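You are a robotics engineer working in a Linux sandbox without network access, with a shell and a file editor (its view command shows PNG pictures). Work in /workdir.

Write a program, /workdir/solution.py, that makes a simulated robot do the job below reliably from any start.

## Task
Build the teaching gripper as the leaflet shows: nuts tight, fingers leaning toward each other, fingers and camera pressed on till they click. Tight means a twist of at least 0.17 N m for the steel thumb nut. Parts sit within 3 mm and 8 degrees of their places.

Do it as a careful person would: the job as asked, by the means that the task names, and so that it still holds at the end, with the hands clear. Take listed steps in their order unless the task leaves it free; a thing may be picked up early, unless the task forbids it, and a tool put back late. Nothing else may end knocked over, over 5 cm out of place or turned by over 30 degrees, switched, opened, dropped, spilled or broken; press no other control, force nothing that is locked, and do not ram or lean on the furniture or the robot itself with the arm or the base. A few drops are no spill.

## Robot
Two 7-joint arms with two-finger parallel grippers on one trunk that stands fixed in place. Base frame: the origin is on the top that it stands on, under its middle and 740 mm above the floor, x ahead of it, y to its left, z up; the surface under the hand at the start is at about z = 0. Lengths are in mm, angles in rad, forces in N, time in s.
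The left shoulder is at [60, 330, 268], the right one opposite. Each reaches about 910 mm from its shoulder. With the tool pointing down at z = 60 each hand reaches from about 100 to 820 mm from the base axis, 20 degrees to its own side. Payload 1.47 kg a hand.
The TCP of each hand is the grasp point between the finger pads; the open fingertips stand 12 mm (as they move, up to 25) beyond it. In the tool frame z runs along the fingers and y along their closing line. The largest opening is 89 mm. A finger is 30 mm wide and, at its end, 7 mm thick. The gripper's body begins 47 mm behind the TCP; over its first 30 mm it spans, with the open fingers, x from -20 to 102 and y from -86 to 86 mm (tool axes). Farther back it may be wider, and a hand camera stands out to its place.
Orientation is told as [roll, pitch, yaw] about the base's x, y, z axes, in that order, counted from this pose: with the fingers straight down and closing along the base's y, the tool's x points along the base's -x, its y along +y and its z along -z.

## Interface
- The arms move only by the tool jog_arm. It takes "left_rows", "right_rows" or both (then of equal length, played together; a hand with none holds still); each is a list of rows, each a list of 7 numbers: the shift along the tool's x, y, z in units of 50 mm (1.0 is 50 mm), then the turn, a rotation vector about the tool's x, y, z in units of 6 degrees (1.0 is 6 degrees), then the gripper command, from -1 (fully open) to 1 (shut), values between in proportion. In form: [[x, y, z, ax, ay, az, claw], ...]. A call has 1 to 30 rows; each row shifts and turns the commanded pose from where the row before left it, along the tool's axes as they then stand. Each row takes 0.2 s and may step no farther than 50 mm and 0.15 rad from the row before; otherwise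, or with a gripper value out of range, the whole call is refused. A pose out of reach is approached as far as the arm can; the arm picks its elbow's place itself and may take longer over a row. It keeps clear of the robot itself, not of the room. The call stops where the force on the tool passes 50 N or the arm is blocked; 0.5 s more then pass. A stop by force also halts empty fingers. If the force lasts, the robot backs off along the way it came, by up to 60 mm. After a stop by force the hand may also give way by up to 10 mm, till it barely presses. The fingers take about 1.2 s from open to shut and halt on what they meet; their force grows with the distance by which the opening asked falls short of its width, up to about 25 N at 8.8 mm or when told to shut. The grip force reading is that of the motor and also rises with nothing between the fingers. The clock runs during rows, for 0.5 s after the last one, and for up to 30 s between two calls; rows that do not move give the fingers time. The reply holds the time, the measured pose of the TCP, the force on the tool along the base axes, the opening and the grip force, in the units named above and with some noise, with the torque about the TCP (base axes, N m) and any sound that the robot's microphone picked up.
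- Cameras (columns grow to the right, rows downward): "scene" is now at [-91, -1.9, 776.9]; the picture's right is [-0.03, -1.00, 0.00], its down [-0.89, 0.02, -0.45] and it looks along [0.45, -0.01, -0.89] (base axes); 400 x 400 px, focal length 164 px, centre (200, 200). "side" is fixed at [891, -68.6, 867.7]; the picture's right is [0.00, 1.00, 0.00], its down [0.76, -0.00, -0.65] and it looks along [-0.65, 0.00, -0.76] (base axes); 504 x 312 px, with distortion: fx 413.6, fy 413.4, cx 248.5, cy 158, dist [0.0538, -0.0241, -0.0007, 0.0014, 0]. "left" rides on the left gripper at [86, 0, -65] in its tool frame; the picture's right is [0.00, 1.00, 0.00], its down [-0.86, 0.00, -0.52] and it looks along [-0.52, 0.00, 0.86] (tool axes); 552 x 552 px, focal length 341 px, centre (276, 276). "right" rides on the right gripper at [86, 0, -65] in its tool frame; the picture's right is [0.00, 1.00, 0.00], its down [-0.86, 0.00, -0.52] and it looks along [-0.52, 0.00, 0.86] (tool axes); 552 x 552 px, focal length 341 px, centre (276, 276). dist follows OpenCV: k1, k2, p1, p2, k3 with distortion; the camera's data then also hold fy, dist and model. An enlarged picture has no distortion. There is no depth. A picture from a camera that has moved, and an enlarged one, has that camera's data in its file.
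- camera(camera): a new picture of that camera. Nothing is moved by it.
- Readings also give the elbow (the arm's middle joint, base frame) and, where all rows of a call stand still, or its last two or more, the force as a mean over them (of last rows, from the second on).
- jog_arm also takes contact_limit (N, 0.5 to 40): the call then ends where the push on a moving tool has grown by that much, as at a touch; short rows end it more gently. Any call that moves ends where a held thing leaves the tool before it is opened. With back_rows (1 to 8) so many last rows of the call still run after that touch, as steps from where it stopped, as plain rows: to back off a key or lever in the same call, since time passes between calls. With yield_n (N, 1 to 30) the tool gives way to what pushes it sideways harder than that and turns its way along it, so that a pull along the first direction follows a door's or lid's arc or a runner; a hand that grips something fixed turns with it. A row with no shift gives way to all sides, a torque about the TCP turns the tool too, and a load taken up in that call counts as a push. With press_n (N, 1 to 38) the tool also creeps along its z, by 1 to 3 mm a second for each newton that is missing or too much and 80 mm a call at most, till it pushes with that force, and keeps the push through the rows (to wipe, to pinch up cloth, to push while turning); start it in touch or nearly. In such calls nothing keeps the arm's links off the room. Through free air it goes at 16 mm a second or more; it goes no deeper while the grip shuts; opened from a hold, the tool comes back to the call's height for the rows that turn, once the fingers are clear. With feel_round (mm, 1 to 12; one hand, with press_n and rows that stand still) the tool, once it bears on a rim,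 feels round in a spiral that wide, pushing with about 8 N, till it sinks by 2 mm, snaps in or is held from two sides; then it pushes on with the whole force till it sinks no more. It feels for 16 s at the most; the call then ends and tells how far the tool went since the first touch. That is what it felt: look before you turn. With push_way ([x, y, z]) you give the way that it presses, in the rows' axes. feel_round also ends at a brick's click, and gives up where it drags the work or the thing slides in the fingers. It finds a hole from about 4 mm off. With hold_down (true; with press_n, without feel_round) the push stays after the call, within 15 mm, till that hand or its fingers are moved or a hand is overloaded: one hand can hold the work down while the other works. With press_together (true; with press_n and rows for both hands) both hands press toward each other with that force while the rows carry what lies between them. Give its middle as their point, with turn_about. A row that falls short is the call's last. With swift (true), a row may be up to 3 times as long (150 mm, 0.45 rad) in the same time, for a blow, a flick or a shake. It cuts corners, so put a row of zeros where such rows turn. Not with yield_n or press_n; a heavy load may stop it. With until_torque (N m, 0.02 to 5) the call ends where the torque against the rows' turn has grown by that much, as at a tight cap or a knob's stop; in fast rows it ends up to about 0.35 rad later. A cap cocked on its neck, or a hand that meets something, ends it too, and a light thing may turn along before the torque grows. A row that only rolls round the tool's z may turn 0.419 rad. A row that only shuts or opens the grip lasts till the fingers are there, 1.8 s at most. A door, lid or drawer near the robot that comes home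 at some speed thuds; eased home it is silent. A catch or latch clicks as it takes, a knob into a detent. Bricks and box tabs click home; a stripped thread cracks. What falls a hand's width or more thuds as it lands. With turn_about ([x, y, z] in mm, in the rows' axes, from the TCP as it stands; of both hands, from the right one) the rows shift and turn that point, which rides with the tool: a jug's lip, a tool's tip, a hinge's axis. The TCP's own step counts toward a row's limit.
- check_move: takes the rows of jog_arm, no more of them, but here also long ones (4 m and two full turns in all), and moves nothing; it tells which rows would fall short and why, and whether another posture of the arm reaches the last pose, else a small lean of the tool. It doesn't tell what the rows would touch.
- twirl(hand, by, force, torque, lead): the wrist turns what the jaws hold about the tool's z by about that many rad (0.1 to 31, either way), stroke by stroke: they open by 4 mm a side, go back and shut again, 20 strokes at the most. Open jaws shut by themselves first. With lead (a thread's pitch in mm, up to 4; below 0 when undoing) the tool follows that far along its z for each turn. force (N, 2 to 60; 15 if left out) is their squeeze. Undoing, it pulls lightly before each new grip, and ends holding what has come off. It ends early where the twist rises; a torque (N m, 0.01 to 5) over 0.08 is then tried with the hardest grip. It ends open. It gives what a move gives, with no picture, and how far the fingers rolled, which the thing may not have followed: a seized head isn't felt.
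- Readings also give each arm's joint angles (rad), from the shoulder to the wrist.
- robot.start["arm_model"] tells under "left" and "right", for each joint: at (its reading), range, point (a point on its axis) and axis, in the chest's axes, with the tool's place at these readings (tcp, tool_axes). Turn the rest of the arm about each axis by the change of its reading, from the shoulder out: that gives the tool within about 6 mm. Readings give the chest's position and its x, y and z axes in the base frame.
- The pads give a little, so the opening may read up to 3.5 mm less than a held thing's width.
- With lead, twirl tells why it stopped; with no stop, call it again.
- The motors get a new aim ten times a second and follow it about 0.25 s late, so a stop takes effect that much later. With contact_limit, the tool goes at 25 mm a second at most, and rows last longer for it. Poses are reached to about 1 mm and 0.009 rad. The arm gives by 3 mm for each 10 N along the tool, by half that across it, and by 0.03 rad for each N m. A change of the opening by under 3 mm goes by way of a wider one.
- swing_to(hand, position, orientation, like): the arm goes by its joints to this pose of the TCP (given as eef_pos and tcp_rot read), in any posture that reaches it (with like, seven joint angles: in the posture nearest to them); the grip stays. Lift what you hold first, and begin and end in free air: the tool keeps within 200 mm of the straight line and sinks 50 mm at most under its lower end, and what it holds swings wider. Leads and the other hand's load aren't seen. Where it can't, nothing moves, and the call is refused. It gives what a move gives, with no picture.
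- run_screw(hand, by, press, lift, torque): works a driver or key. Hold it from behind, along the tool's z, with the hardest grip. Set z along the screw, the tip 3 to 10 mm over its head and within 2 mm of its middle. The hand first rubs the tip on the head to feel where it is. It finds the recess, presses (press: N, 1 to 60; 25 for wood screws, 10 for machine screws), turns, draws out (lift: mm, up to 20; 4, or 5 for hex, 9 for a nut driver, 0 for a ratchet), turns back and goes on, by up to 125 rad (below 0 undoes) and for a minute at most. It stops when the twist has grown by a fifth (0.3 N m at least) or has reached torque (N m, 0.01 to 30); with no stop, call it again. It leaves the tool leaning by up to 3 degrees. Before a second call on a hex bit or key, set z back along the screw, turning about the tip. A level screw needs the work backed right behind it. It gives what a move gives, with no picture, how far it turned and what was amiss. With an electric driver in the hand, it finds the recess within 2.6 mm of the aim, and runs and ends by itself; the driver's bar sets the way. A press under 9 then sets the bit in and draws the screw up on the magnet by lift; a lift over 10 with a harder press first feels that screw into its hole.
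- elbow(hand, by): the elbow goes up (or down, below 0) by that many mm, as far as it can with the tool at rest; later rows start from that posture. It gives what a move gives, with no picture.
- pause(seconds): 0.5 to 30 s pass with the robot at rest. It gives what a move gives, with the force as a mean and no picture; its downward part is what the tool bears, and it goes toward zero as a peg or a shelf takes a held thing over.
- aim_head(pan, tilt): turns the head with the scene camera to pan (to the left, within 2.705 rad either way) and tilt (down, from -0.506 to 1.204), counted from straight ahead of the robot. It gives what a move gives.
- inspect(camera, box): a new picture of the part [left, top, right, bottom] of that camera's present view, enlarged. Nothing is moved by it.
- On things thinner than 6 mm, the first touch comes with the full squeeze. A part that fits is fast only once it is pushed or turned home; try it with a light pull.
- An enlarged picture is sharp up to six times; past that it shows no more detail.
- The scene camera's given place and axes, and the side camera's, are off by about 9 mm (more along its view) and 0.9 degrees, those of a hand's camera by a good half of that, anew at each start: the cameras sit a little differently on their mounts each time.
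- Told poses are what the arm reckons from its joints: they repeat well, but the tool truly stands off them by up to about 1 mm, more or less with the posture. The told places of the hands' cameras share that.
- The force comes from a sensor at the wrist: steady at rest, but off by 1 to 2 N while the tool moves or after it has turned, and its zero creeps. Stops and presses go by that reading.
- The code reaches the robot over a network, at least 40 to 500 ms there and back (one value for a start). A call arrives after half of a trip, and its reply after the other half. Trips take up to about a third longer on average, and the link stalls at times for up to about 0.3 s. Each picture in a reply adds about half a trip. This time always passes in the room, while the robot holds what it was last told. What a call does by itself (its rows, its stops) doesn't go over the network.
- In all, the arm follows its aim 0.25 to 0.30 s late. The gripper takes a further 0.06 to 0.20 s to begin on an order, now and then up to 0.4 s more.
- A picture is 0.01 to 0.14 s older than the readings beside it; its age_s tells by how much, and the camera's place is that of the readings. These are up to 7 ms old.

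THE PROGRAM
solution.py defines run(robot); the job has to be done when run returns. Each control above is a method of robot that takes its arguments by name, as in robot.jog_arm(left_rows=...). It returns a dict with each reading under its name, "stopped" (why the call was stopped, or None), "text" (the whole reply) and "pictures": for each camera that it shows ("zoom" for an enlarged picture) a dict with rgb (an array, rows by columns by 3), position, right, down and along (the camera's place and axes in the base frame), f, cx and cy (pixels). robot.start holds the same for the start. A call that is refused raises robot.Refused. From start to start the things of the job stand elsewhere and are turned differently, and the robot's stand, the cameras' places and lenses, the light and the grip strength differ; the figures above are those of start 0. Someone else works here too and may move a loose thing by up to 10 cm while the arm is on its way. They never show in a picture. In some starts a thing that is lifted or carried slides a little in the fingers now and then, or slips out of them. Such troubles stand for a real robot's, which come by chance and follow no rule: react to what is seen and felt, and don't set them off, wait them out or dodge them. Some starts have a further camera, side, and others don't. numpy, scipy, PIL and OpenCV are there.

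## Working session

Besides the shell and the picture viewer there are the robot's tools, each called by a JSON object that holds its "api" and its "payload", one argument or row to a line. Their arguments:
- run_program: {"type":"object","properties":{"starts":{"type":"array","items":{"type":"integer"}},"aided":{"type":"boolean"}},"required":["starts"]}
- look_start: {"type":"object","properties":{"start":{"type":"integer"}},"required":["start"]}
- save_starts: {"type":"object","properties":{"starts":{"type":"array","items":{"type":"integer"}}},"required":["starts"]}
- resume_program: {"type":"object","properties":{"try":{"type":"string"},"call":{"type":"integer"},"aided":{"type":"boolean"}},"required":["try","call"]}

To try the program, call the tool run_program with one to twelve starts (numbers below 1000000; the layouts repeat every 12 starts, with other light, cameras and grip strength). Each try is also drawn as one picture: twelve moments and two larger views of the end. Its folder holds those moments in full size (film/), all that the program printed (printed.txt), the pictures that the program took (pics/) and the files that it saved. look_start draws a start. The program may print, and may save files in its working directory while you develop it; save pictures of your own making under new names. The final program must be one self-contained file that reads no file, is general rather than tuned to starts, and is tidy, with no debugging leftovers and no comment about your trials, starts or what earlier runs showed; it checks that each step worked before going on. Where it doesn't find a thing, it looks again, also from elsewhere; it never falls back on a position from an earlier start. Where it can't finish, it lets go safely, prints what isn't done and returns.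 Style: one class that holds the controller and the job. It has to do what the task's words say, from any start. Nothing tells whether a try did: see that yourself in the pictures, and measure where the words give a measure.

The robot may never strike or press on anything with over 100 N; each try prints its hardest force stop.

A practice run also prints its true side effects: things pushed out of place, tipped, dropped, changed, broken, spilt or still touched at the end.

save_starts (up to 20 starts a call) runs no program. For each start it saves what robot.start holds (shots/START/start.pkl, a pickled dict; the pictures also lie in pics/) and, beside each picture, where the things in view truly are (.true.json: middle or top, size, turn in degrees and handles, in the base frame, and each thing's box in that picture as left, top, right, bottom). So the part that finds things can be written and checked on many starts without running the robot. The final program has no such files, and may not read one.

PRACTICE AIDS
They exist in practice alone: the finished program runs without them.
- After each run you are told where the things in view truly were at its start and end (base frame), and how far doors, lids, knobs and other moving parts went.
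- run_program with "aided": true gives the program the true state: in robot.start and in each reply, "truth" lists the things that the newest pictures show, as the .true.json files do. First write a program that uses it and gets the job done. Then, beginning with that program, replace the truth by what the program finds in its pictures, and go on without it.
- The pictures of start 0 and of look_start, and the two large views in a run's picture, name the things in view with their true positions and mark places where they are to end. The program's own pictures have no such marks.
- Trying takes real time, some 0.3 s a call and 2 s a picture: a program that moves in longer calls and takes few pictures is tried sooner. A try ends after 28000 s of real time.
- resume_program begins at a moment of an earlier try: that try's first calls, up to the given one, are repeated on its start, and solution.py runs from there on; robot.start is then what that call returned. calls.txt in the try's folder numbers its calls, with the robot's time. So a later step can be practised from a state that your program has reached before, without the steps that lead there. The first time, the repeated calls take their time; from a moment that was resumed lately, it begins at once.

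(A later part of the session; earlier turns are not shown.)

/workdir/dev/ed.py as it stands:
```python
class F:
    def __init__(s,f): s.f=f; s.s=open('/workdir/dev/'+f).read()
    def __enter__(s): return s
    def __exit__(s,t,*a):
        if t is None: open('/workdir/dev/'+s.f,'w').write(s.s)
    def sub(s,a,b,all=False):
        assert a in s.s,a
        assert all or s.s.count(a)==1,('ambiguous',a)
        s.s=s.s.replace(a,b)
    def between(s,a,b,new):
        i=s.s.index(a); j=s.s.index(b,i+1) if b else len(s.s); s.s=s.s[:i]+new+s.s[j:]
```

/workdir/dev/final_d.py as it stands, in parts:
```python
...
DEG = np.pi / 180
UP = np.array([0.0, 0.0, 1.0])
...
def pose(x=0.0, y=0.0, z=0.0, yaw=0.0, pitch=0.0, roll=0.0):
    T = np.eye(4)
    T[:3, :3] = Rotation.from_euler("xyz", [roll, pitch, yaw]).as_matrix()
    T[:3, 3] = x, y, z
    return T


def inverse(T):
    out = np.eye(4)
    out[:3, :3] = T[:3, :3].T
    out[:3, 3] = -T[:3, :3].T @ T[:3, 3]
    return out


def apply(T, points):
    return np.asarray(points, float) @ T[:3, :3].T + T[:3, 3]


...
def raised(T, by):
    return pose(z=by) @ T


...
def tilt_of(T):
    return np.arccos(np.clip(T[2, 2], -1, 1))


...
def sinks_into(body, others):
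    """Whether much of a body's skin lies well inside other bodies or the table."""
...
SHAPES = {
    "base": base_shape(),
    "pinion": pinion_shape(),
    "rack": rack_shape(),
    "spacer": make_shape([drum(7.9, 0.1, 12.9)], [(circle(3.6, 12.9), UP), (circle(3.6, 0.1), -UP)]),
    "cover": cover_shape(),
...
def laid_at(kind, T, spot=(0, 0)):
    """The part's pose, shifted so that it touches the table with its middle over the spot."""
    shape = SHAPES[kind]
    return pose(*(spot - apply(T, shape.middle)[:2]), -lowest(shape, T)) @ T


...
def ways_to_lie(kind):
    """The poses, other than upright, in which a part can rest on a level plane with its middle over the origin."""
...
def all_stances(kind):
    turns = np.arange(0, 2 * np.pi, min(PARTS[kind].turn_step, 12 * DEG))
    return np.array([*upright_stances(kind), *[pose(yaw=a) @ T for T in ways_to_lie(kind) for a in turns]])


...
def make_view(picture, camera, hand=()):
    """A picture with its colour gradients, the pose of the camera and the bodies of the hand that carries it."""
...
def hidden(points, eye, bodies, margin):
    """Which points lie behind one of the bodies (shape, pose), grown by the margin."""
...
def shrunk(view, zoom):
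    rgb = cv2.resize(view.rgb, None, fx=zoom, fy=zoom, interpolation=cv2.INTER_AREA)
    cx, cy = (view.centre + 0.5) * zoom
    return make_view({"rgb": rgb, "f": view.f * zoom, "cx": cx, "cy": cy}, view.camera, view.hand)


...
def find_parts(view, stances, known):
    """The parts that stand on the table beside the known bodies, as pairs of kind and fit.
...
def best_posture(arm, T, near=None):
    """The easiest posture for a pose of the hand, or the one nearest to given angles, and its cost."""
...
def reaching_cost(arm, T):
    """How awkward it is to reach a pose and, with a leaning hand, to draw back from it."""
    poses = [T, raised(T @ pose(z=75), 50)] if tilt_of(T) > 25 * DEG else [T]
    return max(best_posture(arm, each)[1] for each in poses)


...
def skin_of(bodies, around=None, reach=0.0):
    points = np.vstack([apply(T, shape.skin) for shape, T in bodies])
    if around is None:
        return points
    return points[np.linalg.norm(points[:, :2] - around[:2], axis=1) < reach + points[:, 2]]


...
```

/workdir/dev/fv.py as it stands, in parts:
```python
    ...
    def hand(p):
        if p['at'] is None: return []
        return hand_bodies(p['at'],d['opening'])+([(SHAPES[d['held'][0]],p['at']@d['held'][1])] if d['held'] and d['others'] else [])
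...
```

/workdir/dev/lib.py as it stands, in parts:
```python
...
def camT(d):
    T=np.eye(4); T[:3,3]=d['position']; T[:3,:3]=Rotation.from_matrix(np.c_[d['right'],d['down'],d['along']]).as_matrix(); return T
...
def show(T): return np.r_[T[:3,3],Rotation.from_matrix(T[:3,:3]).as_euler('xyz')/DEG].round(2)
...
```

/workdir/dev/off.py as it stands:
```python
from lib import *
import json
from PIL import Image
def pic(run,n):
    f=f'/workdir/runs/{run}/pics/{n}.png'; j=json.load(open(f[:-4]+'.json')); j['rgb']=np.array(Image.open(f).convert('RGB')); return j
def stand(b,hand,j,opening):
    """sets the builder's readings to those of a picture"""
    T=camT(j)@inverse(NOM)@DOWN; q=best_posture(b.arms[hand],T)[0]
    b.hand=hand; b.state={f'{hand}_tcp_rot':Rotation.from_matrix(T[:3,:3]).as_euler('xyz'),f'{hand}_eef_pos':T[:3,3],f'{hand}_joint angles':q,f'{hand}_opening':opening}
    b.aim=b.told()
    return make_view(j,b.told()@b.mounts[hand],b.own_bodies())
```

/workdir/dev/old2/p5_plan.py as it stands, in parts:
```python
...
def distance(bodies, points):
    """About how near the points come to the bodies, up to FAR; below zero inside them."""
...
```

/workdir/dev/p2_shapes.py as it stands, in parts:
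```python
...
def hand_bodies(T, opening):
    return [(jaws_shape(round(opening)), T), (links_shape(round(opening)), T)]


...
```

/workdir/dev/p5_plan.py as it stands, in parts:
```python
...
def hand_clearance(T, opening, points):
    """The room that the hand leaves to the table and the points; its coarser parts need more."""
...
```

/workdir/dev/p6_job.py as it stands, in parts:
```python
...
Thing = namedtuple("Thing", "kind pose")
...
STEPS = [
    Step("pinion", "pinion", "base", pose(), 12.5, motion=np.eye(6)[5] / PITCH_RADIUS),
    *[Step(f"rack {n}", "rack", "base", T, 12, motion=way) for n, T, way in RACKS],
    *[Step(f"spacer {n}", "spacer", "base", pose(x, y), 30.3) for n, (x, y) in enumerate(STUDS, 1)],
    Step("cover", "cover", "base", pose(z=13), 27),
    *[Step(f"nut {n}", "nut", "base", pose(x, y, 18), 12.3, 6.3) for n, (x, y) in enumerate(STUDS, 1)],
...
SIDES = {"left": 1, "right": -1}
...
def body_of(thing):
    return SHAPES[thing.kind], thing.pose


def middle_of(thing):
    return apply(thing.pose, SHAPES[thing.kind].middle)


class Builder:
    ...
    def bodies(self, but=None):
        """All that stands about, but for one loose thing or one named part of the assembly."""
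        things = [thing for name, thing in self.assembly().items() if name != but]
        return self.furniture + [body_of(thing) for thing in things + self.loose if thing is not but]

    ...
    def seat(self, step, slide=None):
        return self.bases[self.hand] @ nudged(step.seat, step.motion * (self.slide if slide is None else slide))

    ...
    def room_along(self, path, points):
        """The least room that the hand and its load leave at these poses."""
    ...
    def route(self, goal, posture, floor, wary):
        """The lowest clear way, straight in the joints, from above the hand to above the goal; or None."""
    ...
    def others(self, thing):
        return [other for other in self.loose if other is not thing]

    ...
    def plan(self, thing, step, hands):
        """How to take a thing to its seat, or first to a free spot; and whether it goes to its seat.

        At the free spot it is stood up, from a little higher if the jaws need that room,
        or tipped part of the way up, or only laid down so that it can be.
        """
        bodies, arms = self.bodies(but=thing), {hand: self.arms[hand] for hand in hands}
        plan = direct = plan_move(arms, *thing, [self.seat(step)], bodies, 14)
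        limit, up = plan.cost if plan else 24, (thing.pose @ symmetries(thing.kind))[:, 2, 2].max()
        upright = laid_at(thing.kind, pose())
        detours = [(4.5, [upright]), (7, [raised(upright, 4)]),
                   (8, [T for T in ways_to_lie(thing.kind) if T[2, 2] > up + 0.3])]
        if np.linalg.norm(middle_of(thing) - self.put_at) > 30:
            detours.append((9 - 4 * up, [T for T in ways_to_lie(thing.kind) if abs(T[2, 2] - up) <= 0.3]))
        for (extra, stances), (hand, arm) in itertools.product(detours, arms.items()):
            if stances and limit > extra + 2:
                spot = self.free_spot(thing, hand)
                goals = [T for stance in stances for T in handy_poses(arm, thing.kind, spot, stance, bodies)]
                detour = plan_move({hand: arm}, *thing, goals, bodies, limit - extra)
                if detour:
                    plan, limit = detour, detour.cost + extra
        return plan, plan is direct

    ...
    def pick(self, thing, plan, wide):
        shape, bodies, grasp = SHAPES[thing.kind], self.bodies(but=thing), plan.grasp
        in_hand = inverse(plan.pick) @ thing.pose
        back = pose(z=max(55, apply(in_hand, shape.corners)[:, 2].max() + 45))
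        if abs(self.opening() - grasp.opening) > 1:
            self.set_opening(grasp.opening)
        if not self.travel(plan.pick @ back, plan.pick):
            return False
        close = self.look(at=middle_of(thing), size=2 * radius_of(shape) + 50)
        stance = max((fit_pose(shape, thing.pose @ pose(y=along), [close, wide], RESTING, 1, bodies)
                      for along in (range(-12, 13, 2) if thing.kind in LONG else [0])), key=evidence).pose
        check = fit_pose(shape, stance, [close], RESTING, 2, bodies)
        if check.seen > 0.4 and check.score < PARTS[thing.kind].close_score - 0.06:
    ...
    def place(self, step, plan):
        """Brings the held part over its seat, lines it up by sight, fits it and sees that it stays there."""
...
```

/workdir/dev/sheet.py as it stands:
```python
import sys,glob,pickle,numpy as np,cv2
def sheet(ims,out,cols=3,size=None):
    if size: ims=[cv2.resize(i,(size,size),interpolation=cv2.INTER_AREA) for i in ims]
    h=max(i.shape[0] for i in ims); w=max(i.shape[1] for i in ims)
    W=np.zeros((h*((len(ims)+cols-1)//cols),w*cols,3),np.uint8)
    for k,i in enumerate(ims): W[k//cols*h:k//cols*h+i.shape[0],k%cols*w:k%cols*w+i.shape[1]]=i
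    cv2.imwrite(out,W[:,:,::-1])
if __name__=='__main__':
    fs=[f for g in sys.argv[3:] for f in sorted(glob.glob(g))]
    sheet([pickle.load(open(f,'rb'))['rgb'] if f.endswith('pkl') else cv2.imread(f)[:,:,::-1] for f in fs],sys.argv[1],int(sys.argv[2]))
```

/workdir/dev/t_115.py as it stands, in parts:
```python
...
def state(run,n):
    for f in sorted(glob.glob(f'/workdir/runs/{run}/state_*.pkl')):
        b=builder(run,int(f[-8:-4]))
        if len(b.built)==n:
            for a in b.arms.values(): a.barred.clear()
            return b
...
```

View /workdir/pics/a.png

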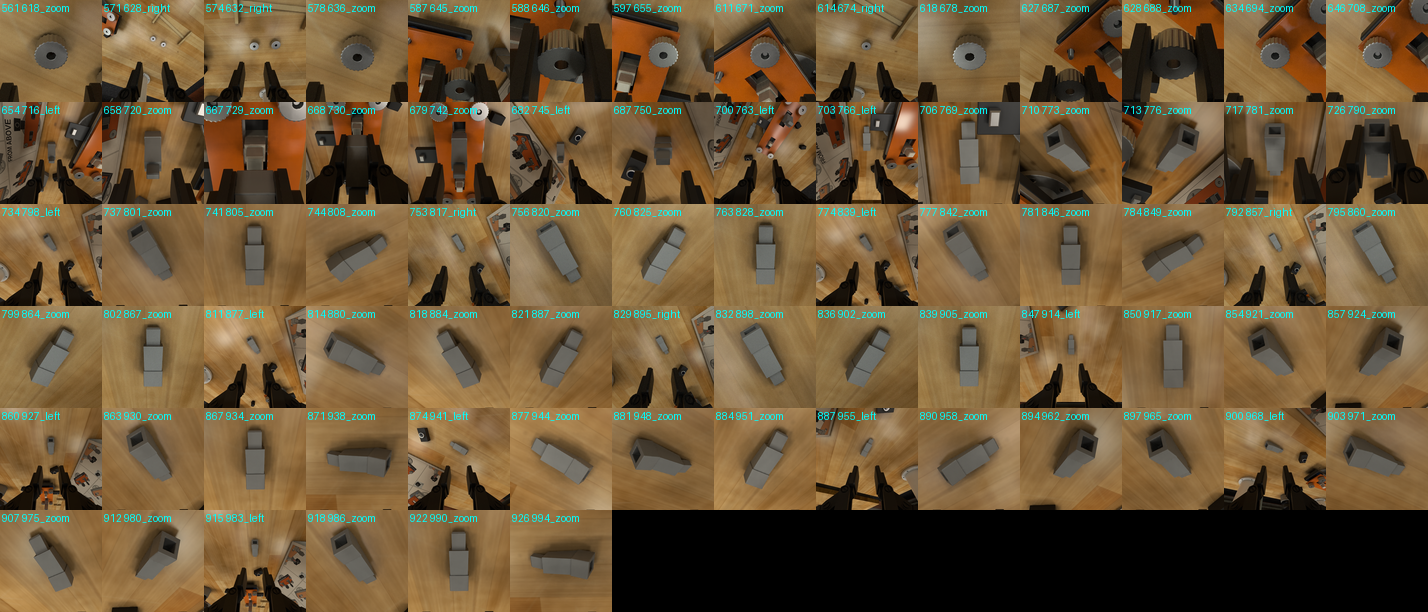

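```bash
cd /workdir/runs; p(){ echo "== $1"; awk -v a=$2 -v b=$3 '$1>=a&&$1<=b{printf "%s:%s(%.0f) ",$1,substr($4,1,3),$2-t} {t=$2} END{print ""}' 035_start$1/calls.txt; }; p 148 717 792; p 148 839 875; p 151 396 450; p 151 690 722;  awk '$1>=396&&$1<=721{print $4}' 035_start151/calls.txt | sort | uniq -c; cd ../dev; cat t_115.py | head -60
```

```text
== 148
717:ins(0) 718:jog(2) 719:jog(3) 720:jog(2) 721:jog(4) 722:jog(2) 723:che(1) 724:jog(5) 725:jog(1) 726:ins(0) 727:che(1) 728:jog(2) 729:jog(4) 730:jog(2) 731:jog(2) 732:che(8) 733:jog(5) 734:cam(0) 735:che(2) 736:jog(4) 737:ins(0) 738:che(1) 739:jog(7) 740:jog(2) 741:ins(0) 742:che(1) 743:jog(6) 744:ins(0) 745:che(17) 746:jog(7) 747:jog(2) 748:elb(2) 749:che(1) 750:jog(7) 751:jog(7) 752:jog(1) 753:cam(0) 754:che(2) 755:jog(4) 756:ins(0) 757:che(1) 758:jog(7) 759:jog(1) 760:ins(0) 761:che(1) 762:jog(5) 763:ins(0) 764:jog(8) 765:che(9) 766:jog(7) 767:jog(7) 768:jog(2) 769:elb(2) 770:che(1) 771:jog(7) 772:jog(2) 773:elb(1) 774:cam(0) 775:che(2) 776:jog(4) 777:ins(0) 778:che(1) 779:jog(7) 780:jog(2) 781:ins(0) 782:che(1) 783:jog(5) 784:ins(0) 785:che(16) 786:jog(7) 787:jog(2) 788:che(1) 789:jog(7) 790:jog(7) 791:jog(1) 792:cam(0) 
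== 148
839:ins(0) 840:che(15) 841:jog(7) 842:jog(7) 843:jog(2) 844:che(1) 845:jog(7) 846:jog(1) 847:cam(0) 848:che(2) 849:jog(3) 850:ins(0) 851:che(1) 852:jog(7) 853:jog(2) 854:ins(0) 855:che(1) 856:jog(6) 857:ins(0) 858:che(16) 859:jog(4) 860:cam(0) 861:che(2) 862:jog(4) 863:ins(0) 864:che(1) 865:jog(7) 866:jog(2) 867:ins(0) 868:che(1) 869:jog(7) 870:jog(2) 871:ins(0) 872:che(20) 873:jog(4) 874:cam(0) 875:che(2) 
== 151
396:cam(0) 397:che(4) 398:jog(4) 399:ins(0) 400:jog(1) 401:jog(2) 402:jog(2) 403:jog(1) 404:jog(1) 405:che(0) 406:che(0) 407:che(0) 408:che(0) 409:che(0) 410:che(0) 411:che(0) 412:che(0) 413:che(0) 414:che(0) 415:che(0) 416:che(0) 417:che(0) 418:che(0) 419:che(0) 420:che(0) 421:che(0) 422:che(0) 423:che(0) 424:che(0) 425:che(0) 426:che(0) 427:che(0) 428:che(0) 429:che(0) 430:che(0) 431:che(0) 432:che(0) 433:che(0) 434:che(0) 435:che(0) 436:che(0) 437:che(0) 438:che(0) 439:che(0) 440:che(0) 441:che(0) 442:che(0) 443:che(0) 444:che(0) 445:che(0) 446:che(0) 447:che(0) 448:che(0) 449:che(0) 450:che(0) 
== 151
690:che(0) 691:che(0) 692:che(0) 693:che(0) 694:che(0) 695:che(0) 696:che(0) 697:che(0) 698:che(0) 699:che(0) 700:che(0) 701:che(0) 702:che(0) 703:che(0) 704:che(0) 705:che(0) 706:che(0) 707:che(0) 708:che(0) 709:che(0) 710:che(0) 711:che(0) 712:che(0) 713:che(0) 714:jog(1) 715:ins(0) 716:jog(2) 717:jog(2) 718:jog(2) 719:che(11) 720:jog(4) 721:cam(0) 722:che(1) 
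      2 camera
    307 check_move
      2 inspect
     15 jog_arm
from off import *
import time
def state(run,n):
    for f in sorted(glob.glob(f'/workdir/runs/{run}/state_*.pkl')):
        b=builder(run,int(f[-8:-4]))
        if len(b.built)==n:
            for a in b.arms.values(): a.barred.clear()
            return b
def case115():
    b=state('021_start79',6); b.loose=[t for t in b.loose if t.kind!='spacer']
    vs=[make_view(j,camT(j)) for j in (pic('029_start115',n) for n in ('464_zoom',))]
    r=find_parts(shrunk(vs[0],.25),{'spacer':all_stances('spacer')},[]); T=laid_at('spacer',r[0][1].pose,(315,-179))
    th=Thing('spacer',T); b.loose.append(th); b.put_at=middle_of(th); return b,th
if __name__=='__main__':
    b,th=case115(); print(th.pose[:3,2],[(t.kind,*middle_of(t)[:2].round().tolist()) for t in b.loose])
    for dz in (0,-1):
      for hands in (SIDES,['right']):
        t2=Thing('spacer',raised(th.pose,dz)); b.loose[-1]=t2
        t=time.time(); plan,d=b.plan(t2,STEPS[6],hands); print(dz,list(hands),plan and (round(plan.cost,1),plan.hand,show(plan.pick),show(plan.place),plan.grasp.width,d),round(time.time()-t),flush=True)
```

```bash
cd /workdir/dev; wc -l p*.py; cat p5*.py
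```

```text
   179 p1_geo.py
   192 p2_shapes.py
   428 p3_vis.py
   140 p4_arm.py
   147 p5_plan.py
   841 p6_job.py
    35 pfit.py
  1962 total
# ---------------------------------------------------------------- planning grasps

# A grip is a pair of opposite faces: the turns of the hand that close on them, their distance,
# their middle, their half width and half height, and how much worse than the best grip it is.
Grip = namedtuple("Grip", "turns width middle half cost")
Grasp = namedtuple("Grasp", "pose width opening cost")
Plan = namedtuple("Plan", "cost hand grasp pick place")

ALONG_X = [pose(yaw=np.pi / 2), pose(yaw=-np.pi / 2)]
ALONG_Y = [pose(), pose(yaw=np.pi)]
ALONG_Z = [pose(roll=np.pi / 2), pose(roll=-np.pi / 2)]
GRIPS = {
    "pinion": [Grip(ALONG_Y[:1], 39.2, (0, 0, 6), (4.5, 4.5), 0), Grip(ALONG_Z[:1], 12, (0, 0, 6), (10, 10), 0.5)],
    "rack": [Grip(ALONG_Y, 16, (0, 0, 17), (8, 8), 0), Grip(ALONG_X, 16, (0, 0, 20), (8, 5), 0.6),
             Grip(ALONG_X, 18.9, (-24.55, 45, 6), (10, 4), 3)],
    "spacer": [Grip(ALONG_Y[:1], 16, (0, 0, 6.5), (1.5, 6.5), 0), Grip(ALONG_Z[:1], 13, (0, 0, 6.5), (6, 6), 0.5)],
    "cover": [Grip(ALONG_X[:1], 80, (0, 0, 2.5), (14, 2.5), 0)],
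    "nut": [Grip(ALONG_Y[:1], 24.4, (0, 0, 10), (2, 5.5), 0), Grip(ALONG_Z, 16, (0, 0, 8), (7, 7), 0.5)],
    "finger": [Grip(ALONG_X, 22, (0, 0, 12), (11, 7), 0), Grip(ALONG_X, 20, (0, 7, 36), (7, 12), 0.8),
               Grip(ALONG_Y, 24, (0, 0, 10), (10, 9), 1), Grip(ALONG_Z, 68, (0, 10, 34), (6, 3), 1)],
    "tip": [Grip(ALONG_Y[:1], 17, (0, 0, 14), (10, 9), 0), Grip(ALONG_X[:1], 23, (0, 0, 14), (8, 9), 0.2),
            Grip(ALONG_Z, 24, (0, 0, 12), (11, 8), 0.5)],
    "camera": [Grip(ALONG_X[:1], 24, (0, 0, 12), (14, 9), 0), Grip(ALONG_Y[:1], 42, (0, 0, 12), (11, 9), 0.2),
               Grip(ALONG_Z, 30.1, (0, 0, 15), (5, 5), 1)],
}


def skin_of(bodies, around=None, reach=0.0):
    points = np.vstack([apply(T, shape.skin) for shape, T in bodies])
    if around is None:
        return points
    return points[np.linalg.norm(points[:, :2] - around[:2], axis=1) < reach + points[:, 2]]


def hand_clearance(T, opening, points):
    """The room that the hand leaves to the table and the points; its coarser parts need more."""
    jaws, links = hand_bodies(T, opening)
    room = min(26, 2 * lowest(*jaws) - 2, lowest(*links) - 4, lowest(HAND_CAMERA, T) - 4)
    for body, margin in ((jaws, 0), (links, 2), ((HAND_CAMERA, T), 4)):
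        if room > -1:
            room = min(room, distance([body], points, max(room, 0) + margin) - margin)
    return room


@functools.lru_cache(maxsize=None)
def grasps_of(kind):
    """The ways to hold a part, best first, as poses of the hand in the part's frame."""
    grasps = []
    for grip in GRIPS[kind]:
        face = np.array(list(itertools.product(np.linspace(-1, 1, 7), [0], np.linspace(-1, 1, 9))))
        face *= grip.half[0], 0, grip.half[1]
        for pitch, aside, depth in itertools.product(np.r_[-180:180:15, -22, 22], (0, 4, -4, 8, -8, 12, -12),
                                                     (1, 2.4, 4, 7, 10)):
            T = pose(pitch=pitch * DEG) @ pose(aside, 0, -depth)
            x, _, z = apply(inverse(T), face).T
            share = ((np.abs(x) < 14.1) & (z > 1.9)).mean()
            cost = grip.cost + 3 * (1 - share) ** 2 + 0.06 * abs(aside) + 0.03 * (10 - depth)
            grasps += [Grasp(pose(*grip.middle) @ turn @ T @ pose(z=fingertip(grip.width)), grip.width,
                             min(grip.width + slack, WIDEST), cost + extra)
                       for turn in grip.turns for slack, extra in ((10, 0), (5, 0.7)) if share > 0.3]
    return sorted(grasps, key=lambda grasp: grasp.cost)


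def hold_finder(arm, kind, poses, bodies):
    """A function that gives the cheapest way for the arm to hold a part at one of the poses with a given grasp."""
    stances = np.vstack([T @ symmetries(kind) for T in poses])
    points, awkward = skin_of(bodies, stances[0, :3, 3], 110), {}

    def best_hold(grasp, limit):
        holds, best = stances @ grasp.pose, (np.inf, None)
        key = grasp.pose[:3, :3].tobytes()
        if key not in awkward:
            fitting = np.flatnonzero((holds[:, 2, 2] > np.cos(70 * DEG)) & (np.abs(holds[:, 2, 1]) < 0.85))
            awkward[key] = sorted(
                (1.5 * tilt_of(holds[i]) + 4 * abs(holds[i, 2, 1]) + reaching_cost(arm, holds[i])
                 + 2 * share_hidden((SHAPES[kind], stances[i]), apply(holds[i], [-86, 0, 100]), bodies), i)
                for i in fitting)
        for cost, i in awkward[key]:
            if cost >= limit:
                break
            room = min(hand_clearance(holds[i], grasp.opening, points), column_room(arm, holds[i], grasp.opening))
            cost += 0.2 * max(5 - room, 0) ** 2 + 0.02 * max(15 - room, 0)
            if room > 0.6 and cost < limit and distance(hand_bodies(holds[i], grasp.width)[:1], points) > 0.6:
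                limit, best = cost - 0.1, (cost, holds[i])
        return best

    return best_hold


def plan_move(arms, kind, start, goals, bodies, limit):
    """The cheapest way for one of the arms to take a part from its pose to one of the goals, or None."""
    finders = {hand: [hold_finder(arm, kind, poses, bodies) for poses in ([start], goals)]
               for hand, arm in arms.items()}
    plan = None
    for grasp, (hand, (at_start, at_goal)) in itertools.product(grasps_of(kind), finders.items()):
        cost = grasp.cost + np.linalg.norm(start[:2, 3] - arms[hand].points[0, :2]) / 400
        pick_cost, pick = at_start(grasp, limit - cost)
        if pick is None:
            continue
        place_cost, place = at_goal(grasp, limit - cost - pick_cost)
        if place is not None and distance(hand_bodies(grasp.pose, grasp.width + 3), SHAPES[kind].skin) > 0:
            plan = Plan(cost + pick_cost + place_cost, hand, grasp, pick, place)
            limit = plan.cost - 0.3
    return plan


def handy_poses(arm, kind, spot, stance, bodies):
    """The poses, just over a spot, from which to put a part down: if it lies, with room to lean over its ends."""
    poses = [pose(*spot, 9, a * DEG) @ stance for a in range(0, 360, 45)]
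    if stance[2, 2] > 0.99:
        return poses[:1 + int(PARTS[kind].symmetry / (46 * DEG))]
    points = skin_of(bodies)

    def leaning_cost(way):
        lean = pose(*spot, 40, np.arctan2(way[1], way[0]), 55 * DEG)
        return reaching_cost(arm, lean) + 0.2 * max(15 - hand_clearance(lean, 35, points), 0)

    return sorted(poses, key=lambda T: leaning_cost(T[:3, 2]) + 0.5 * min(leaning_cost(-T[:3, 2]), 5))[:2]


def pinch_point(shape, T, width):
    """The middle of the patch where the pads touch a part that has this pose in the hand."""
    points = apply(T, shape.skin)
    between = points[(np.abs(points[:, 0]) < 15) & (np.abs(points[:, 2] + fingertip(width) - 18) < 20)]
    return between[np.abs(between[:, 1]) > np.abs(between[:, 1]).max() - 1].mean(0) if len(between) else points.mean(0)


def way_out(body, T, width, points):
    """The level shift that frees a grasped part from under or beside other things, and the lift that follows it."""
    shape, stance = body
    lift = 60 * (T[:3, 2] if lowest(*body) < 25 and tilt_of(T) < 35 * DEG else UP)

    def room(shift):
        slide = [pose(*(shift * share + 2 * UP)) for share in (0.3, 0.6, 1)]
        rise = [pose(*(shift + 2 * UP + lift * share)) for share in np.linspace(0, 1, 13)]
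        return min([distance([(shape, step @ stance)], points) for step in rise]
                   + [distance([(shape, step @ stance)], points) + 2 for step in slide]
                   + [hand_clearance(step @ T, width, points) + 2 for step in slide + rise[::3]])

    best = np.zeros(3)
    for length in (4, 8, 14, 22, 35) if lowest(*body) < 25 else ():
        if room(best) > 2.5:
            break
        best = max([best, *circle(length, 0, count=12)], key=room)
    return best, lift
```

```bash
cd /workdir/dev; cat off.py | head -50; ls ../runs/033_start124 | head -30 | tr '\n' ' '; nproc; cat p4_arm.py | sed -n 60,140p
```

```text
from lib import *
import json
from PIL import Image
def pic(run,n):
    f=f'/workdir/runs/{run}/pics/{n}.png'; j=json.load(open(f[:-4]+'.json')); j['rgb']=np.array(Image.open(f).convert('RGB')); return j
def stand(b,hand,j,opening):
    """sets the builder's readings to those of a picture"""
    T=camT(j)@inverse(NOM)@DOWN; q=best_posture(b.arms[hand],T)[0]
    b.hand=hand; b.state={f'{hand}_tcp_rot':Rotation.from_matrix(T[:3,:3]).as_euler('xyz'),f'{hand}_eef_pos':T[:3,3],f'{hand}_joint angles':q,f'{hand}_opening':opening}
    b.aim=b.told()
    return make_view(j,b.told()@b.mounts[hand],b.own_bodies())
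calls.txt film film.png fit_001_calibrate_other.pkl fit_002_calibrate_other.pkl fit_003_calibrate_other.pkl fit_004_calibrate_other.pkl fit_005_calibrate_other.pkl fit_006_calibrate_other.pkl fit_007_calibrate_other.pkl fit_008_calibrate_other.pkl fit_009_calibrate_other.pkl fit_010_calibrate_other.pkl fit_011_calibrate_other.pkl fit_012_calibrate_other.pkl fit_013_calibrate_other.pkl fit_014_calibrate_other.pkl fit_015_pick_pinion.pkl fit_016_pick_pinion.pkl fit_017_measure_seat_base.pkl fit_018_held_fit_pinion.pkl fit_019_sight_pinion.pkl fit_020_pick_rack.pkl fit_021_pick_rack.pkl fit_022_sight_pinion.pkl fit_023_measure_seat_base.pkl fit_024_held_fit_rack.pkl fit_025_held_fit_rack.pkl fit_026_sight_rack.pkl fit_027_pick_rack.pkl 2
        q[:, 0] = angle_about(arm.axes[0], arm.axes[1], second)
        q[:, 1] = angle_about(second, arm.axes[2], upper @ arm.axes[2])
        q[:, 2] = angle_about(upper @ arm.axes[2], second, upper @ arm.axes[1])
        q[:, 4] = angle_about(forearm, upper @ arm.axes[5], hinge)
        q[:, 5] = angle_about(hinge, forearm * np.sign(arm.axes[4] @ arm.axes[6]), last[:, :3, :3] @ arm.axes[6])
        out.append(q[valid & (joint_room(arm, q) > margin - 1e-9).all(1)])
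    return np.vstack(out)


def body_room(arm, q):
    """For each posture, how far the hand and forearm keep from their shoulder, the head's pole and the other arm."""
    motions = joint_motions(arm.axes, arm.points, q)
    elbow, wrist = ((motions[:, 3] @ np.r_[arm.points[i], 1])[:, :3] for i in (3, 4))
    camera, palm, flange = ((motions[:, 6] @ arm.tool @ [x, 0, z, 1])[:, :3]
                            for x, z in ((40, -80), (0, -120), (0, -235)))
    balls = np.array([camera, palm, flange, wrist, 0.7 * wrist + 0.3 * elbow, 0.4 * wrist + 0.6 * elbow])
    other = balls - arm.points[0] * [1, -1, 1]
    other[..., 2] = np.minimum(other[..., 2], 0)
    rooms = [np.linalg.norm(balls[2:] - arm.points[0], axis=2) - 124, np.linalg.norm(balls[2:, :, :2], axis=2) - 87,
             np.linalg.norm(other, axis=2) - 200]
    return np.vstack(rooms).min(0)


def column_room(arm, T, opening):
    """How much nearer the robot would let the fingertips, links and camera come to the foot of either arm."""
    jaws = [[0, side * (opening / 2 + out), z] for out, z in ((4, -25), (31, 60)) for side in (1, -1)]
    x, y, z = apply(T, jaws + [[-78, 0, 65]]).T
    return (np.hypot(x - arm.points[0, 0], abs(y) - abs(arm.points[0, 1])) - np.minimum(78 + 0.75 * z, 98)).min()


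def joint_room(arm, q):
    """How far the joints are from their ends; the elbow's fold is left to body_room."""
    return np.minimum(q - arm.limits[:, 0], arm.limits[:, 1] + np.eye(7)[3] - q)


def posture_costs(arm, q):
    """How awkward each posture is: twisted out of the arm's plane, near a joint's end or stretched."""
    return (0.7 * q[:, 2] ** 2 + 0.4 * q[:, 4] ** 2 + 0.08 * q[:, 0] ** 2 + 0.03 * q[:, 6] ** 2
            + 8 * (np.maximum(0.5 - joint_room(arm, q), 0) ** 2).sum(1) + 3 * np.maximum(1.6 - q[:, 3], 0) ** 2)


def best_posture(arm, T, near=None):
    """The easiest posture for a pose of the hand, or the one nearest to given angles, and its cost."""
    q = postures(arm, T @ DOWN)
    room = body_room(arm, q) if len(q) else np.zeros(0)
    q, room = q[room > 0], room[room > 0]
    if not len(q):
        return None, np.inf
    costs = posture_costs(arm, q)
    best = (costs if near is None else ((q - near) ** 2).sum(1)).argmin()
    return q[best], costs[best] + max(1.5 - room[best] / 40, 0) ** 2 + sum(likeness(T, other) for other in arm.barred)


def likeness(A, B):
    """How alike two poses of the hand are in the wrist's place, in the hand's place and in its turn."""
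    wrist, hand = apply(A, 300 * UP) - apply(B, 300 * UP), difference(A, B) / np.repeat([70, 1], 3)
    return 2.5 * np.exp(-wrist @ wrist / 60 ** 2) + 1.5 * np.exp(-hand @ hand)


def reaching_cost(arm, T):
    """How awkward it is to reach a pose and, with a leaning hand, to draw back from it."""
    poses = [T, raised(T @ pose(z=75), 50)] if tilt_of(T) > 25 * DEG else [T]
    return max(best_posture(arm, each)[1] for each in poses)


def twirling_cost(arm, T):
    """How badly a pose suits strokes of the last joint."""
    q, cost = best_posture(arm, T)
    return cost if q is None else cost + (q[6] - 0.4) ** 2


def hand_poses(arm, q):
    return joint_motions(arm.axes, arm.points, q)[:, 6] @ arm.tool @ DOWN


def joint_slopes(arm, q):
    """The step that the hand takes for each rad of each joint, as six rows by seven columns."""
    still, *turned = hand_poses(arm, q + 1e-4 * np.eye(8, 7, -1))
    return np.transpose([difference(T, still) for T in turned]) / 1e-4
```

```bash
cd /workdir/dev; grep -n "def builder" -A16 lib.py; head -8 lib.py; cat > t_148.py <<'E'
from t_115 import *
def case148():
    b=state('033_start124',13); b.loose=[t for t in b.loose if t.kind!='finger']
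    vs=[make_view(j,camT(j)) for j in (pic('035_start148',n) for n in ('801_zoom','805_zoom','808_zoom'))]
    r=find_parts(shrunk(vs[2],.4),{'finger':all_stances('finger')},[]); T=laid_at('finger',r[0][1].pose,(360,315))
    th=Thing('finger',T); b.loose.append(th); b.put_at=middle_of(th)
    b.reaches=lambda *g: True
    stand(b,'left',pic('035_start148','808_zoom'),30)
    return b,th
if __name__=='__main__':
    b,th=case148(); print(th.pose.round(2),[(t.kind,*middle_of(t)[:2].round().tolist()) for t in b.loose], show(b.furniture[3][1]))
    print([T[2,:3].round(2) for T in ways_to_lie('finger')])
    for k in range(3):
        t=time.time(); plan,d=b.plan(th,STEPS[13],['left']); print(plan and (round(plan.cost,1),plan.hand,show(plan.pick),show(plan.place),plan.grasp.width,d),round(time.time()-t),flush=True)
        if not plan: break
        in_hand = inverse(plan.pick) @ th.pose
        back = pose(z=max(55, apply(in_hand, SHAPES['finger'].corners)[:, 2].max() + 45))
        q=best_posture(b.arms['left'],plan.pick)[0]; pts=skin_of(b.bodies())
        print(q.round(2),b.room_along([plan.pick@back],pts),[b.route(plan.pick@back,q,f,w) is not None for f,w in((125,False),(200,True))])
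        b.arms['left'].barred.append(plan.pick)
E
timeout 400 python t_148.py
```

```text
33:def builder(run,call):
34-    b=Builder.__new__(Builder); b.put_at, b.first_seen, b.taken_from = np.zeros(3), [], pose(); vars(b).update(thaw(pickle.load(open('/workdir/runs/%s/state_%04d.pkl'%(run,call),'rb')))); return b
import glob,pickle,sys,os
os.environ["OMP_NUM_THREADS"]="1"; os.environ["OPENBLAS_NUM_THREADS"]="1"
for _f in sorted(glob.glob('/workdir/dev/p[0-9]_*.py')): exec(compile(open(_f).read(),_f,'exec'))
sys.path.insert(0,'/workdir/dev')
from sheet import sheet
np.set_printoptions(precision=3,suppress=True,linewidth=200)
NOM=np.eye(4); NOM[:3,:3]=np.array([[0,1,0],[-.8557,0,-.5175],[-.5175,0,.8557]]).T; NOM[:3,:3]=Rotation.from_matrix(NOM[:3,:3]).as_matrix(); NOM[:3,3]=86,0,-65
def load(g): return [pickle.load(open(f,'rb')) for f in sorted(glob.glob('/workdir/runs/'+g))]
[[  1.     0.01   0.03 359.  ]
 [  0.03  -0.4   -0.92 348.18]
 [ -0.     0.92  -0.4   18.72]
 [  0.     0.     0.     1.  ]] [('camera', 378.0, 189.0), ('tip', 260.0, -66.0), ('tip', 167.0, -5.0), ('finger', 360.0, 315.0)] [478.08 135.12  -0.13   0.01   0.    -3.06]
[array([-1.  ,  0.  , -0.01]), array([ 1.  ,  0.  , -0.01]), array([ 0.  ,  0.92, -0.4 ]), array([ 0.  , -0.99,  0.17])]
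(np.float64(8.1), 'left', array([360.46, 299.7 ,  28.8 ,  -0.  ,  68.37, -88.27]), array([377.1 , 297.9 ,  49.52,   0.  , -45.  , 135.  ]), 20, False) 5
[ 1.43  0.7  -0.73  2.35 -0.43  1.15  2.6 ] -22.14085257691883 [False, False]
(np.float64(11.5), 'left', array([360.46, 299.7 ,  28.8 ,  -0.  ,  68.37, -88.27]), array([377.1 , 297.9 ,  49.52,   0.  , -45.  , 135.  ]), 20, False) 5
[ 1.43  0.7  -0.73  2.35 -0.43  1.15  2.6 ] -22.14085257691883 [False, False]
(np.float64(14.9), 'left', array([360.46, 299.7 ,  28.8 ,  -0.  ,  68.37, -88.27]), array([377.1 , 297.9 ,  49.52,   0.  , -45.  , 135.  ]), 20, False) 5
[ 1.43  0.7  -0.73  2.35 -0.43  1.15  2.6 ] -22.14085257691883 [False, False]
```

```bash
cd /workdir/dev; mkdir -p old10; cp p[0-9]*.py old10/; python - <<'E'
from ed import F
with F('p5_plan.py') as f:
    f.sub('''def hold_finder(arm, kind, poses, bodies):
''','''def stand_off(kind, grasp):
    """The step back from a grasp that takes the jaws well clear of the part."""
    return pose(z=max(55, apply(inverse(grasp.pose), SHAPES[kind].corners)[:, 2].max() + 45))


def hold_finder(arm, kind, poses, bodies):
''')
    f.sub('''    points, awkward = skin_of(bodies, stances[0, :3, 3], 110), {}

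''','''    points, far_points, awkward = skin_of(bodies, stances[0, :3, 3], 110), skin_of(bodies), {}

    def accessible(hold, grasp):
        way = [hold, hold @ stand_off(kind, grasp)] if tilt_of(hold) > 25 * DEG else []
        return (distance(hand_bodies(hold, grasp.width)[:1], points) > 0.6
                and all(hand_clearance(T, grasp.opening, far_points) > -0.5 for T in way))

''')
    f.sub('''cost < limit and distance(hand_bodies(holds[i], grasp.width)[:1], points) > 0.6:''','''cost < limit and accessible(holds[i], grasp):''')
    f.sub('''        return reaching_cost(arm, lean) + 0.2 * max(15 - hand_clearance(lean, 35, points), 0)
''','''        room = min(hand_clearance(T, 35, points) for T in (lean, lean @ pose(20, 0, 90, pitch=12 * DEG)))
        return reaching_cost(arm, lean) + 0.2 * max(15 - room, 0)
''')
with F('p6_job.py') as f:
    f.sub('''        in_hand = inverse(plan.pick) @ thing.pose
        back = pose(z=max(55, apply(in_hand, shape.corners)[:, 2].max() + 45))
''','''        in_hand, back = inverse(plan.pick) @ thing.pose, stand_off(thing.kind, grasp)
''')
    f.sub('''        upright = laid_at(thing.kind, pose())
        detours = [(4.5, [upright]), (7, [raised(upright, 4)]),
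                   (8, [T for T in ways_to_lie(thing.kind) if T[2, 2] > up + 0.3])]
        if np.linalg.norm(middle_of(thing) - self.put_at) > 30:
            detours.append((9 - 4 * up, [T for T in ways_to_lie(thing.kind) if abs(T[2, 2] - up) <= 0.3]))
''','''        upright, again = laid_at(thing.kind, pose()), np.linalg.norm(middle_of(thing) - self.put_at) < 30
        detours = [(4.5, [upright]), (7, [raised(upright, 4)]),
                   (8, [T for T in ways_to_lie(thing.kind) if T[2, 2] > up + 0.3]),
                   (20 if again else 9 - 4 * up, [T for T in ways_to_lie(thing.kind) if abs(T[2, 2] - up) <= 0.3])]
''')
E
timeout 400 python t_148.py | tail -6; cat t_chain2.py; grep -n "def hand_bodies" -B22 -A8 p2_shapes.py | cut -c1-150
```

```text
[array([-1.  ,  0.  , -0.01]), array([ 1.  ,  0.  , -0.01]), array([ 0.  ,  0.92, -0.4 ]), array([ 0.  , -0.99,  0.17])]
(np.float64(1.5), 'left', array([359.28, 338.94,  29.22,  -0.  ,  -6.63, -88.27]), array([360.  , 291.04,  38.18,   0.  ,  -6.67,  90.  ]), 22, False) 15
[-0.18 -0.09  0.12  2.84  0.32  0.41  1.25] 26 [True, True]
(np.float64(3.9), 'left', array([359.4 , 334.93,  29.16,   0.  ,  -8.37,  91.73]), array([ 345.89,  300.89,   38.12,    0.  ,   -8.33, -135.  ]), 22, False) 14
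[-0.08 -0.09  0.1   2.84 -0.34  0.42 -1.2 ] 26 [True, True]
None 14
from t_115 import *
import warnings; warnings.filterwarnings("ignore","Gimbal")
rng=np.random.default_rng(int(sys.argv[1]))
runs=[d.split('/')[-1] for d in sorted(glob.glob('/workdir/runs/021*')) if '82' not in d]
for it in range(int(sys.argv[2])):
    run=runs[rng.integers(len(runs))]; n=int(rng.integers(17)); b=state(run,n); step=STEPS[n]
    things=sorted((t for t in b.loose if t.kind==step.kind),key=b.urgency,reverse=True); ways=ways_to_lie(step.kind)
    if not things or not ways: continue
    b.loose=base=b.others(things[0]); bodies=b.bodies(); pts=skin_of(bodies)
    while True:
        s=rng.random()**2; m=(1-s)*middle_of(things[0])[:2]+s*b.seat(step)[:2,3]+rng.normal(size=2)*30
        th=Thing(step.kind,laid_at(step.kind,pose(yaw=rng.uniform(0,6.28))@ways[rng.integers(len(ways))],m))
        if distance([body_of(th)],pts)>1 and not sinks_into(body_of(th),bodies) and not hidden(middle_of(th)[None],middle_of(th)+500*UP,bodies,0)[0]: break
    out=f'{it} {run} {step.name} {middle_of(th).round()} up {th.pose[2,2]:.1f}:'; t=time.time()
    for k in range(6):
        b.loose=base+[th]; plan,direct=b.plan(th,step,SIDES)
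        if not plan: out+=' NOPLAN'; pickle.dump((run,n,th.pose,b.put_at),open(f'/tmp/np_{sys.argv[1]}_{it}.pkl','wb')); break
        T=plan.place@inverse(plan.pick)@th.pose; th=Thing(th.kind,laid_at(th.kind,T,apply(T,SHAPES[th.kind].middle)[:2]))
        out+=' [%s %.1f lean %.0f/%.0f %s]'%(plan.hand[0],plan.cost,tilt_of(plan.pick)/DEG,tilt_of(plan.place)/DEG,'SEAT' if direct else '%d,%d up%.1f'%(*middle_of(th)[:2],th.pose[2,2]))
        b.put_at=middle_of(th)
        if direct: break
    print(out,'%.0fs'%(time.time()-t),flush=True)
160-@functools.lru_cache(maxsize=None)
161-def jaws_shape(opening):
162-    jaw = [rounded_plate(15, 0.27, 2.12, -38.9, -1.5, 2), rounded_plate(16, 2.12, 7.07, -41.5, -1.35, 3),
163-           box(-8.5, 8.5, 6, 13.7, -45, -14.5)]
164-    return hand_shape([moved(solid, pose(yaw=side) @ pose(0, opening / 2, fingertip(opening)))
165-                       for solid in jaw for side in (0, np.pi)], 1.0)
166-
167-
168-@functools.lru_cache(maxsize=None)
169-def links_shape(opening):
170-    """The jaws' links, the gripper's body with the block on its back, and the wrist with its socket."""
171-    y, z = opening / 2, fingertip(opening)
172-    inner = [(y + 3, z - 40), (y + 17, z - 40), (y + 19, z - 47), (28, -78), (12, -78)]
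173-    outer = [(y + 13, z - 38), (y + 34, z - 57), (y + 42, z - 74), (62, -98), (28, -98)]
174-    links = [loft([[i * half, side * a, b] for i in (1, -1) for a, b in outline])
175-             for outline, half in ((inner, 16.5), (outer, 12)) for side in (1, -1)]
176-    body = [loft(rectangle(21, 51, -47), rectangle(27, 54, -77), rectangle(35, 51, -115), rectangle(39, 44, -150)),
177-            box(-56, 0, -17, 17, -121, -84)]
178-    wrist = [drum(43, -240, -150, 12), box(-11, 11, 0, 54, -175, -152), drum(62, -385, -240, 12)]
179-    return hand_shape(links + body + wrist, 3.0)
180-
181-
182:def hand_bodies(T, opening):
183-    return [(jaws_shape(round(opening)), T), (links_shape(round(opening)), T)]
184-
185-
186-HAND_CAMERA = hand_shape([loft(rectangle(18, 17, -60, x=92), rectangle(30, 17, -100, x=90),
187-                               rectangle(12, 9, -135, x=42))], 4.0)
188-COLUMN = make_shape([drum(65, 0, 12, 24), drum(56, 12, 170, 16), drum(70, 170, 340, 16)], spacing=3)
189-SHOULDER = make_shape([drum(125, 190, 345, 16)], spacing=6)
190-POLE = make_shape([drum(52, 0, 60, 16), box(-40, 30, -30, 30, 60, 600)], spacing=4)
```

```bash
cd /workdir/dev; cat /tmp/c1.txt /tmp/c2.txt | wc -l; cat /tmp/c1.txt /tmp/c2.txt | grep -v SEAT | cut -c1-200; cat > t_chain3.py <<'E'
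from t_148 import *
import warnings; warnings.filterwarnings("ignore","Gimbal")
def chain(b,th,step,out):
    base=b.others(th); t=time.time()
    for k in range(6):
        b.loose=base+[th]; plan,direct=b.plan(th,step,SIDES)
        if not plan: out+=' NOPLAN'; break
        T=plan.place@inverse(plan.pick)@th.pose; th=Thing(th.kind,laid_at(th.kind,T,apply(T,SHAPES[th.kind].middle)[:2]))
        out+=' [%s %.1f %.0f/%.0f %s]'%(plan.hand[0],plan.cost,tilt_of(plan.pick)/DEG,tilt_of(plan.place)/DEG,'SEAT' if direct else '%d,%d up%.1f'%(*middle_of(th)[:2],th.pose[2,2]))
        b.put_at=middle_of(th)
        if direct: break
    print(out,'%.0fs'%(time.time()-t),flush=True)
if __name__=='__main__':
    seed=int(sys.argv[1]); rng=np.random.default_rng(seed)
    if seed==1:
        b,th=case148(); chain(b,th,STEPS[13],'148')
    runs=[d.split('/')[-1] for d in sorted(glob.glob('/workdir/runs/021*')) if '82' not in d]
    for it in range(int(sys.argv[2])):
        run=runs[rng.integers(len(runs))]; n=int(rng.choice([13,13,12,16,1,14])); b=state(run,n); step=STEPS[n]
        things=sorted((t for t in b.loose if t.kind==step.kind),key=b.urgency,reverse=True); ways=ways_to_lie(step.kind)
        if not things or not ways: continue
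        b.loose=b.others(things[0]); bodies=b.bodies(); pts=skin_of(bodies)
        while True:
            s=rng.random()**2; m=(1-s)*middle_of(things[0])[:2]+s*b.seat(step)[:2,3]+rng.normal(size=2)*30
            th=Thing(step.kind,laid_at(step.kind,pose(yaw=rng.uniform(0,6.28))@ways[rng.integers(len(ways))],m))
            if distance([body_of(th)],pts)>1 and not sinks_into(body_of(th),bodies) and not hidden(middle_of(th)[None],middle_of(th)+500*UP,bodies,0)[0]: break
        b.loose.append(th)
        chain(b,th,step,f'{it} {run[-2:]} {step.name} {middle_of(th)[:2].round()} up {th.pose[2,2]:.1f}:')
E
(timeout 420 python t_chain3.py 1 30 > /tmp/d1.txt 2>&1 &) ; timeout 420 python t_chain3.py 2 30 > /tmp/d2.txt 2>&1; cut -c1-230 /tmp/d1.txt /tmp/d2.txt
```

```text
109
37 021_start76 rack 2 [244. 211.  11.] up 0.0: [l 8.5 lean 18/18 345,390 up0.0] NOPLAN 12s
47 021_start84 tip 2 [288.  57.  12.] up 0.0: NOPLAN 24s
9 021_start77 tip 2 [282.  62.   9.] up 0.0: NOPLAN 125s
11 021_start76 rack 1 [314. 248.  11.] up 0.0: [l 6.9 lean 18/18 345,390 up0.0] NOPLAN 57s
20 021_start80 rack 1 [274. 182.  11.] up 0.0: [l 7.2 lean 18/18 344,435 up0.0] NOPLAN 21s
22 021_start87 finger 2 [387. 118.  11.] up -0.0: NOPLAN 15s
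28 021_start87 tip 1 [282.  77.   9.] up 0.0: NOPLAN 15s
29 021_start76 rack 2 [302. 182.  11.] up 0.0: [l 6.8 lean 18/18 345,390 up0.0] NOPLAN 7s
43 021_start79 finger 1 [422. -11.  11.] up -0.0: NOPLAN 13s
45 021_start81 rack 2 [175. 302.  11.] up 0.0: [l 10.9 lean 18/18 345,420 up0.0] NOPLAN 8s
148 [l 1.5 7/7 359,315 up-0.4] [l 8.1 68/45 360,315 up1.0] [l 1.6 0/0 SEAT] 37s
0 80 camera [361. -84.] up -0.9: [r 6.1 28/45 360,-315 up0.0] [r 8.5 45/45 SEAT] 33s
1 79 finger 2 [441. 182.] up 0.2: [l 6.5 20/60 SEAT] 4s
2 85 camera [344. 176.] up 0.0: [l 1.2 0/0 344,240 up0.0] [l 8.8 30/60 SEAT] 62s
3 76 finger 1 [423.  62.] up -0.0: [l 7.4 31/60 360,344 up1.0] [l 1.3 0/0 SEAT] 16s
4 80 finger 1 [ 202. -147.] up 0.2: [r 7.3 65/15 SEAT] 5s
5 78 rack 1 [302. 225.] up 0.0: [l 7.1 18/18 360,359 up0.0] NOPLAN 12s
6 77 camera [325. 145.] up 0.0: [l 1.3 0/0 345,240 up0.0] [l 8.9 30/60 SEAT] 54s
7 84 finger 2 [330. 113.] up -0.4: [l 7.1 37/37 345,255 up-0.4] [l 7.7 68/45 345,254 up1.0] [l 1.6 0/0 SEAT] 36s
8 85 tip 1 [208. -67.] up -1.0: [r 2.8 0/0 345,-225 up-1.0] [r 6.8 60/30 345,-225 up0.0] [r 5.6 45/45 SEAT] 41s
9 77 rack 1 [292. 238.] up 0.0: [l 7.0 18/18 344,435 up0.0] NOPLAN 12s
10 87 tip 1 [215. 115.] up 0.0: [l 1.5 0/0 345,239 up0.0] [l 5.6 60/30 SEAT] 34s
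11 76 finger 2 [438. 212.] up -0.0: [l 2.5 1/1 360,315 up-0.0] [l 6.8 31/60 360,315 up1.0] [l 1.5 0/0 SEAT] 33s
12 80 finger 2 [370. 180.] up 0.2: [r 5.6 35/45 SEAT] 3s
0 85 finger 2 [435.  44.] up 0.2: [l 7.1 20/60 SEAT] 8s
1 84 tip 1 [218. -11.] up 0.0: [l 8.2 30/60 SEAT] 11s
2 77 finger 2 [441. 203.] up 0.2: [l 5.5 20/60 SEAT] 3s
3 87 tip 1 [233.  99.] up -1.0: [l 1.3 0/0 345,239 up-1.0] [l 6.3 60/30 344,240 up0.0] [l 5.6 60/30 SEAT] 38s
4 83 tip 1 [261.  14.] up 0.0: [r 2.1 0/0 345,-240 up0.0] [r 5.7 60/30 SEAT] 24s
5 83 rack 1 [382. 324.] up -0.7: [l 2.4 15/30 345,435 up0.0] [l 6.4 45/45 SEAT] 30s
6 80 tip 1 [224.  95.] up -1.0: [r 1.8 0/0 270,180 up-1.0] [l 7.3 60/30 314,180 up0.0] [l 5.9 60/30 SEAT] 39s
7 79 finger 1 [430.   2.] up -0.0: [r 2.7 1/1 480,-434 up-0.0] [r 9.2 46/45 SEAT] 29s
8 76 camera [411. 233.] up -0.9: [l 6.2 40/30 374,239 up0.0] [l 4.8 60/30 374,240 up1.0] [l 2.4 0/0 SEAT] 37s
9 79 finger 1 [456.  53.] up -0.0: [r 2.7 1/1 480,-435 up-0.0] [r 6.8 31/60 480,-435 up1.0] [r 1.8 0/0 SEAT] 32s
10 85 rack 1 [229. 171.] up 0.0: [l 7.0 18/18 330,450 up0.0] NOPLAN 10s
11 80 finger 1 [353. 155.] up -0.0: [l 2.3 1/1 420,405 up-0.0] [l 7.1 31/60 420,405 up1.0] [l 1.7 0/0 SEAT] 27s
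12 74 finger 2 [286. 123.] up -0.0: [l 3.0 1/1 344,254 up-0.0] [l 7.1 31/60 345,255 up1.0] [l 1.4 0/0 SEAT] 37s
13 79 finger 2 [454. 173.] up -0.0: [l 2.7 1/1 390,255 up-0.0] [l 6.6 31/60 390,255 up1.0] [l 1.5 0/0 SEAT] 47s
14 81 finger 2 [401. 240.] up -0.0: [l 6.6 31/60 344,255 up1.0] [l 1.4 0/0 SEAT] 14s
15 81 finger 2 [381. 253.] up -0.0: [l 9.2 46/45 SEAT] 9s
```

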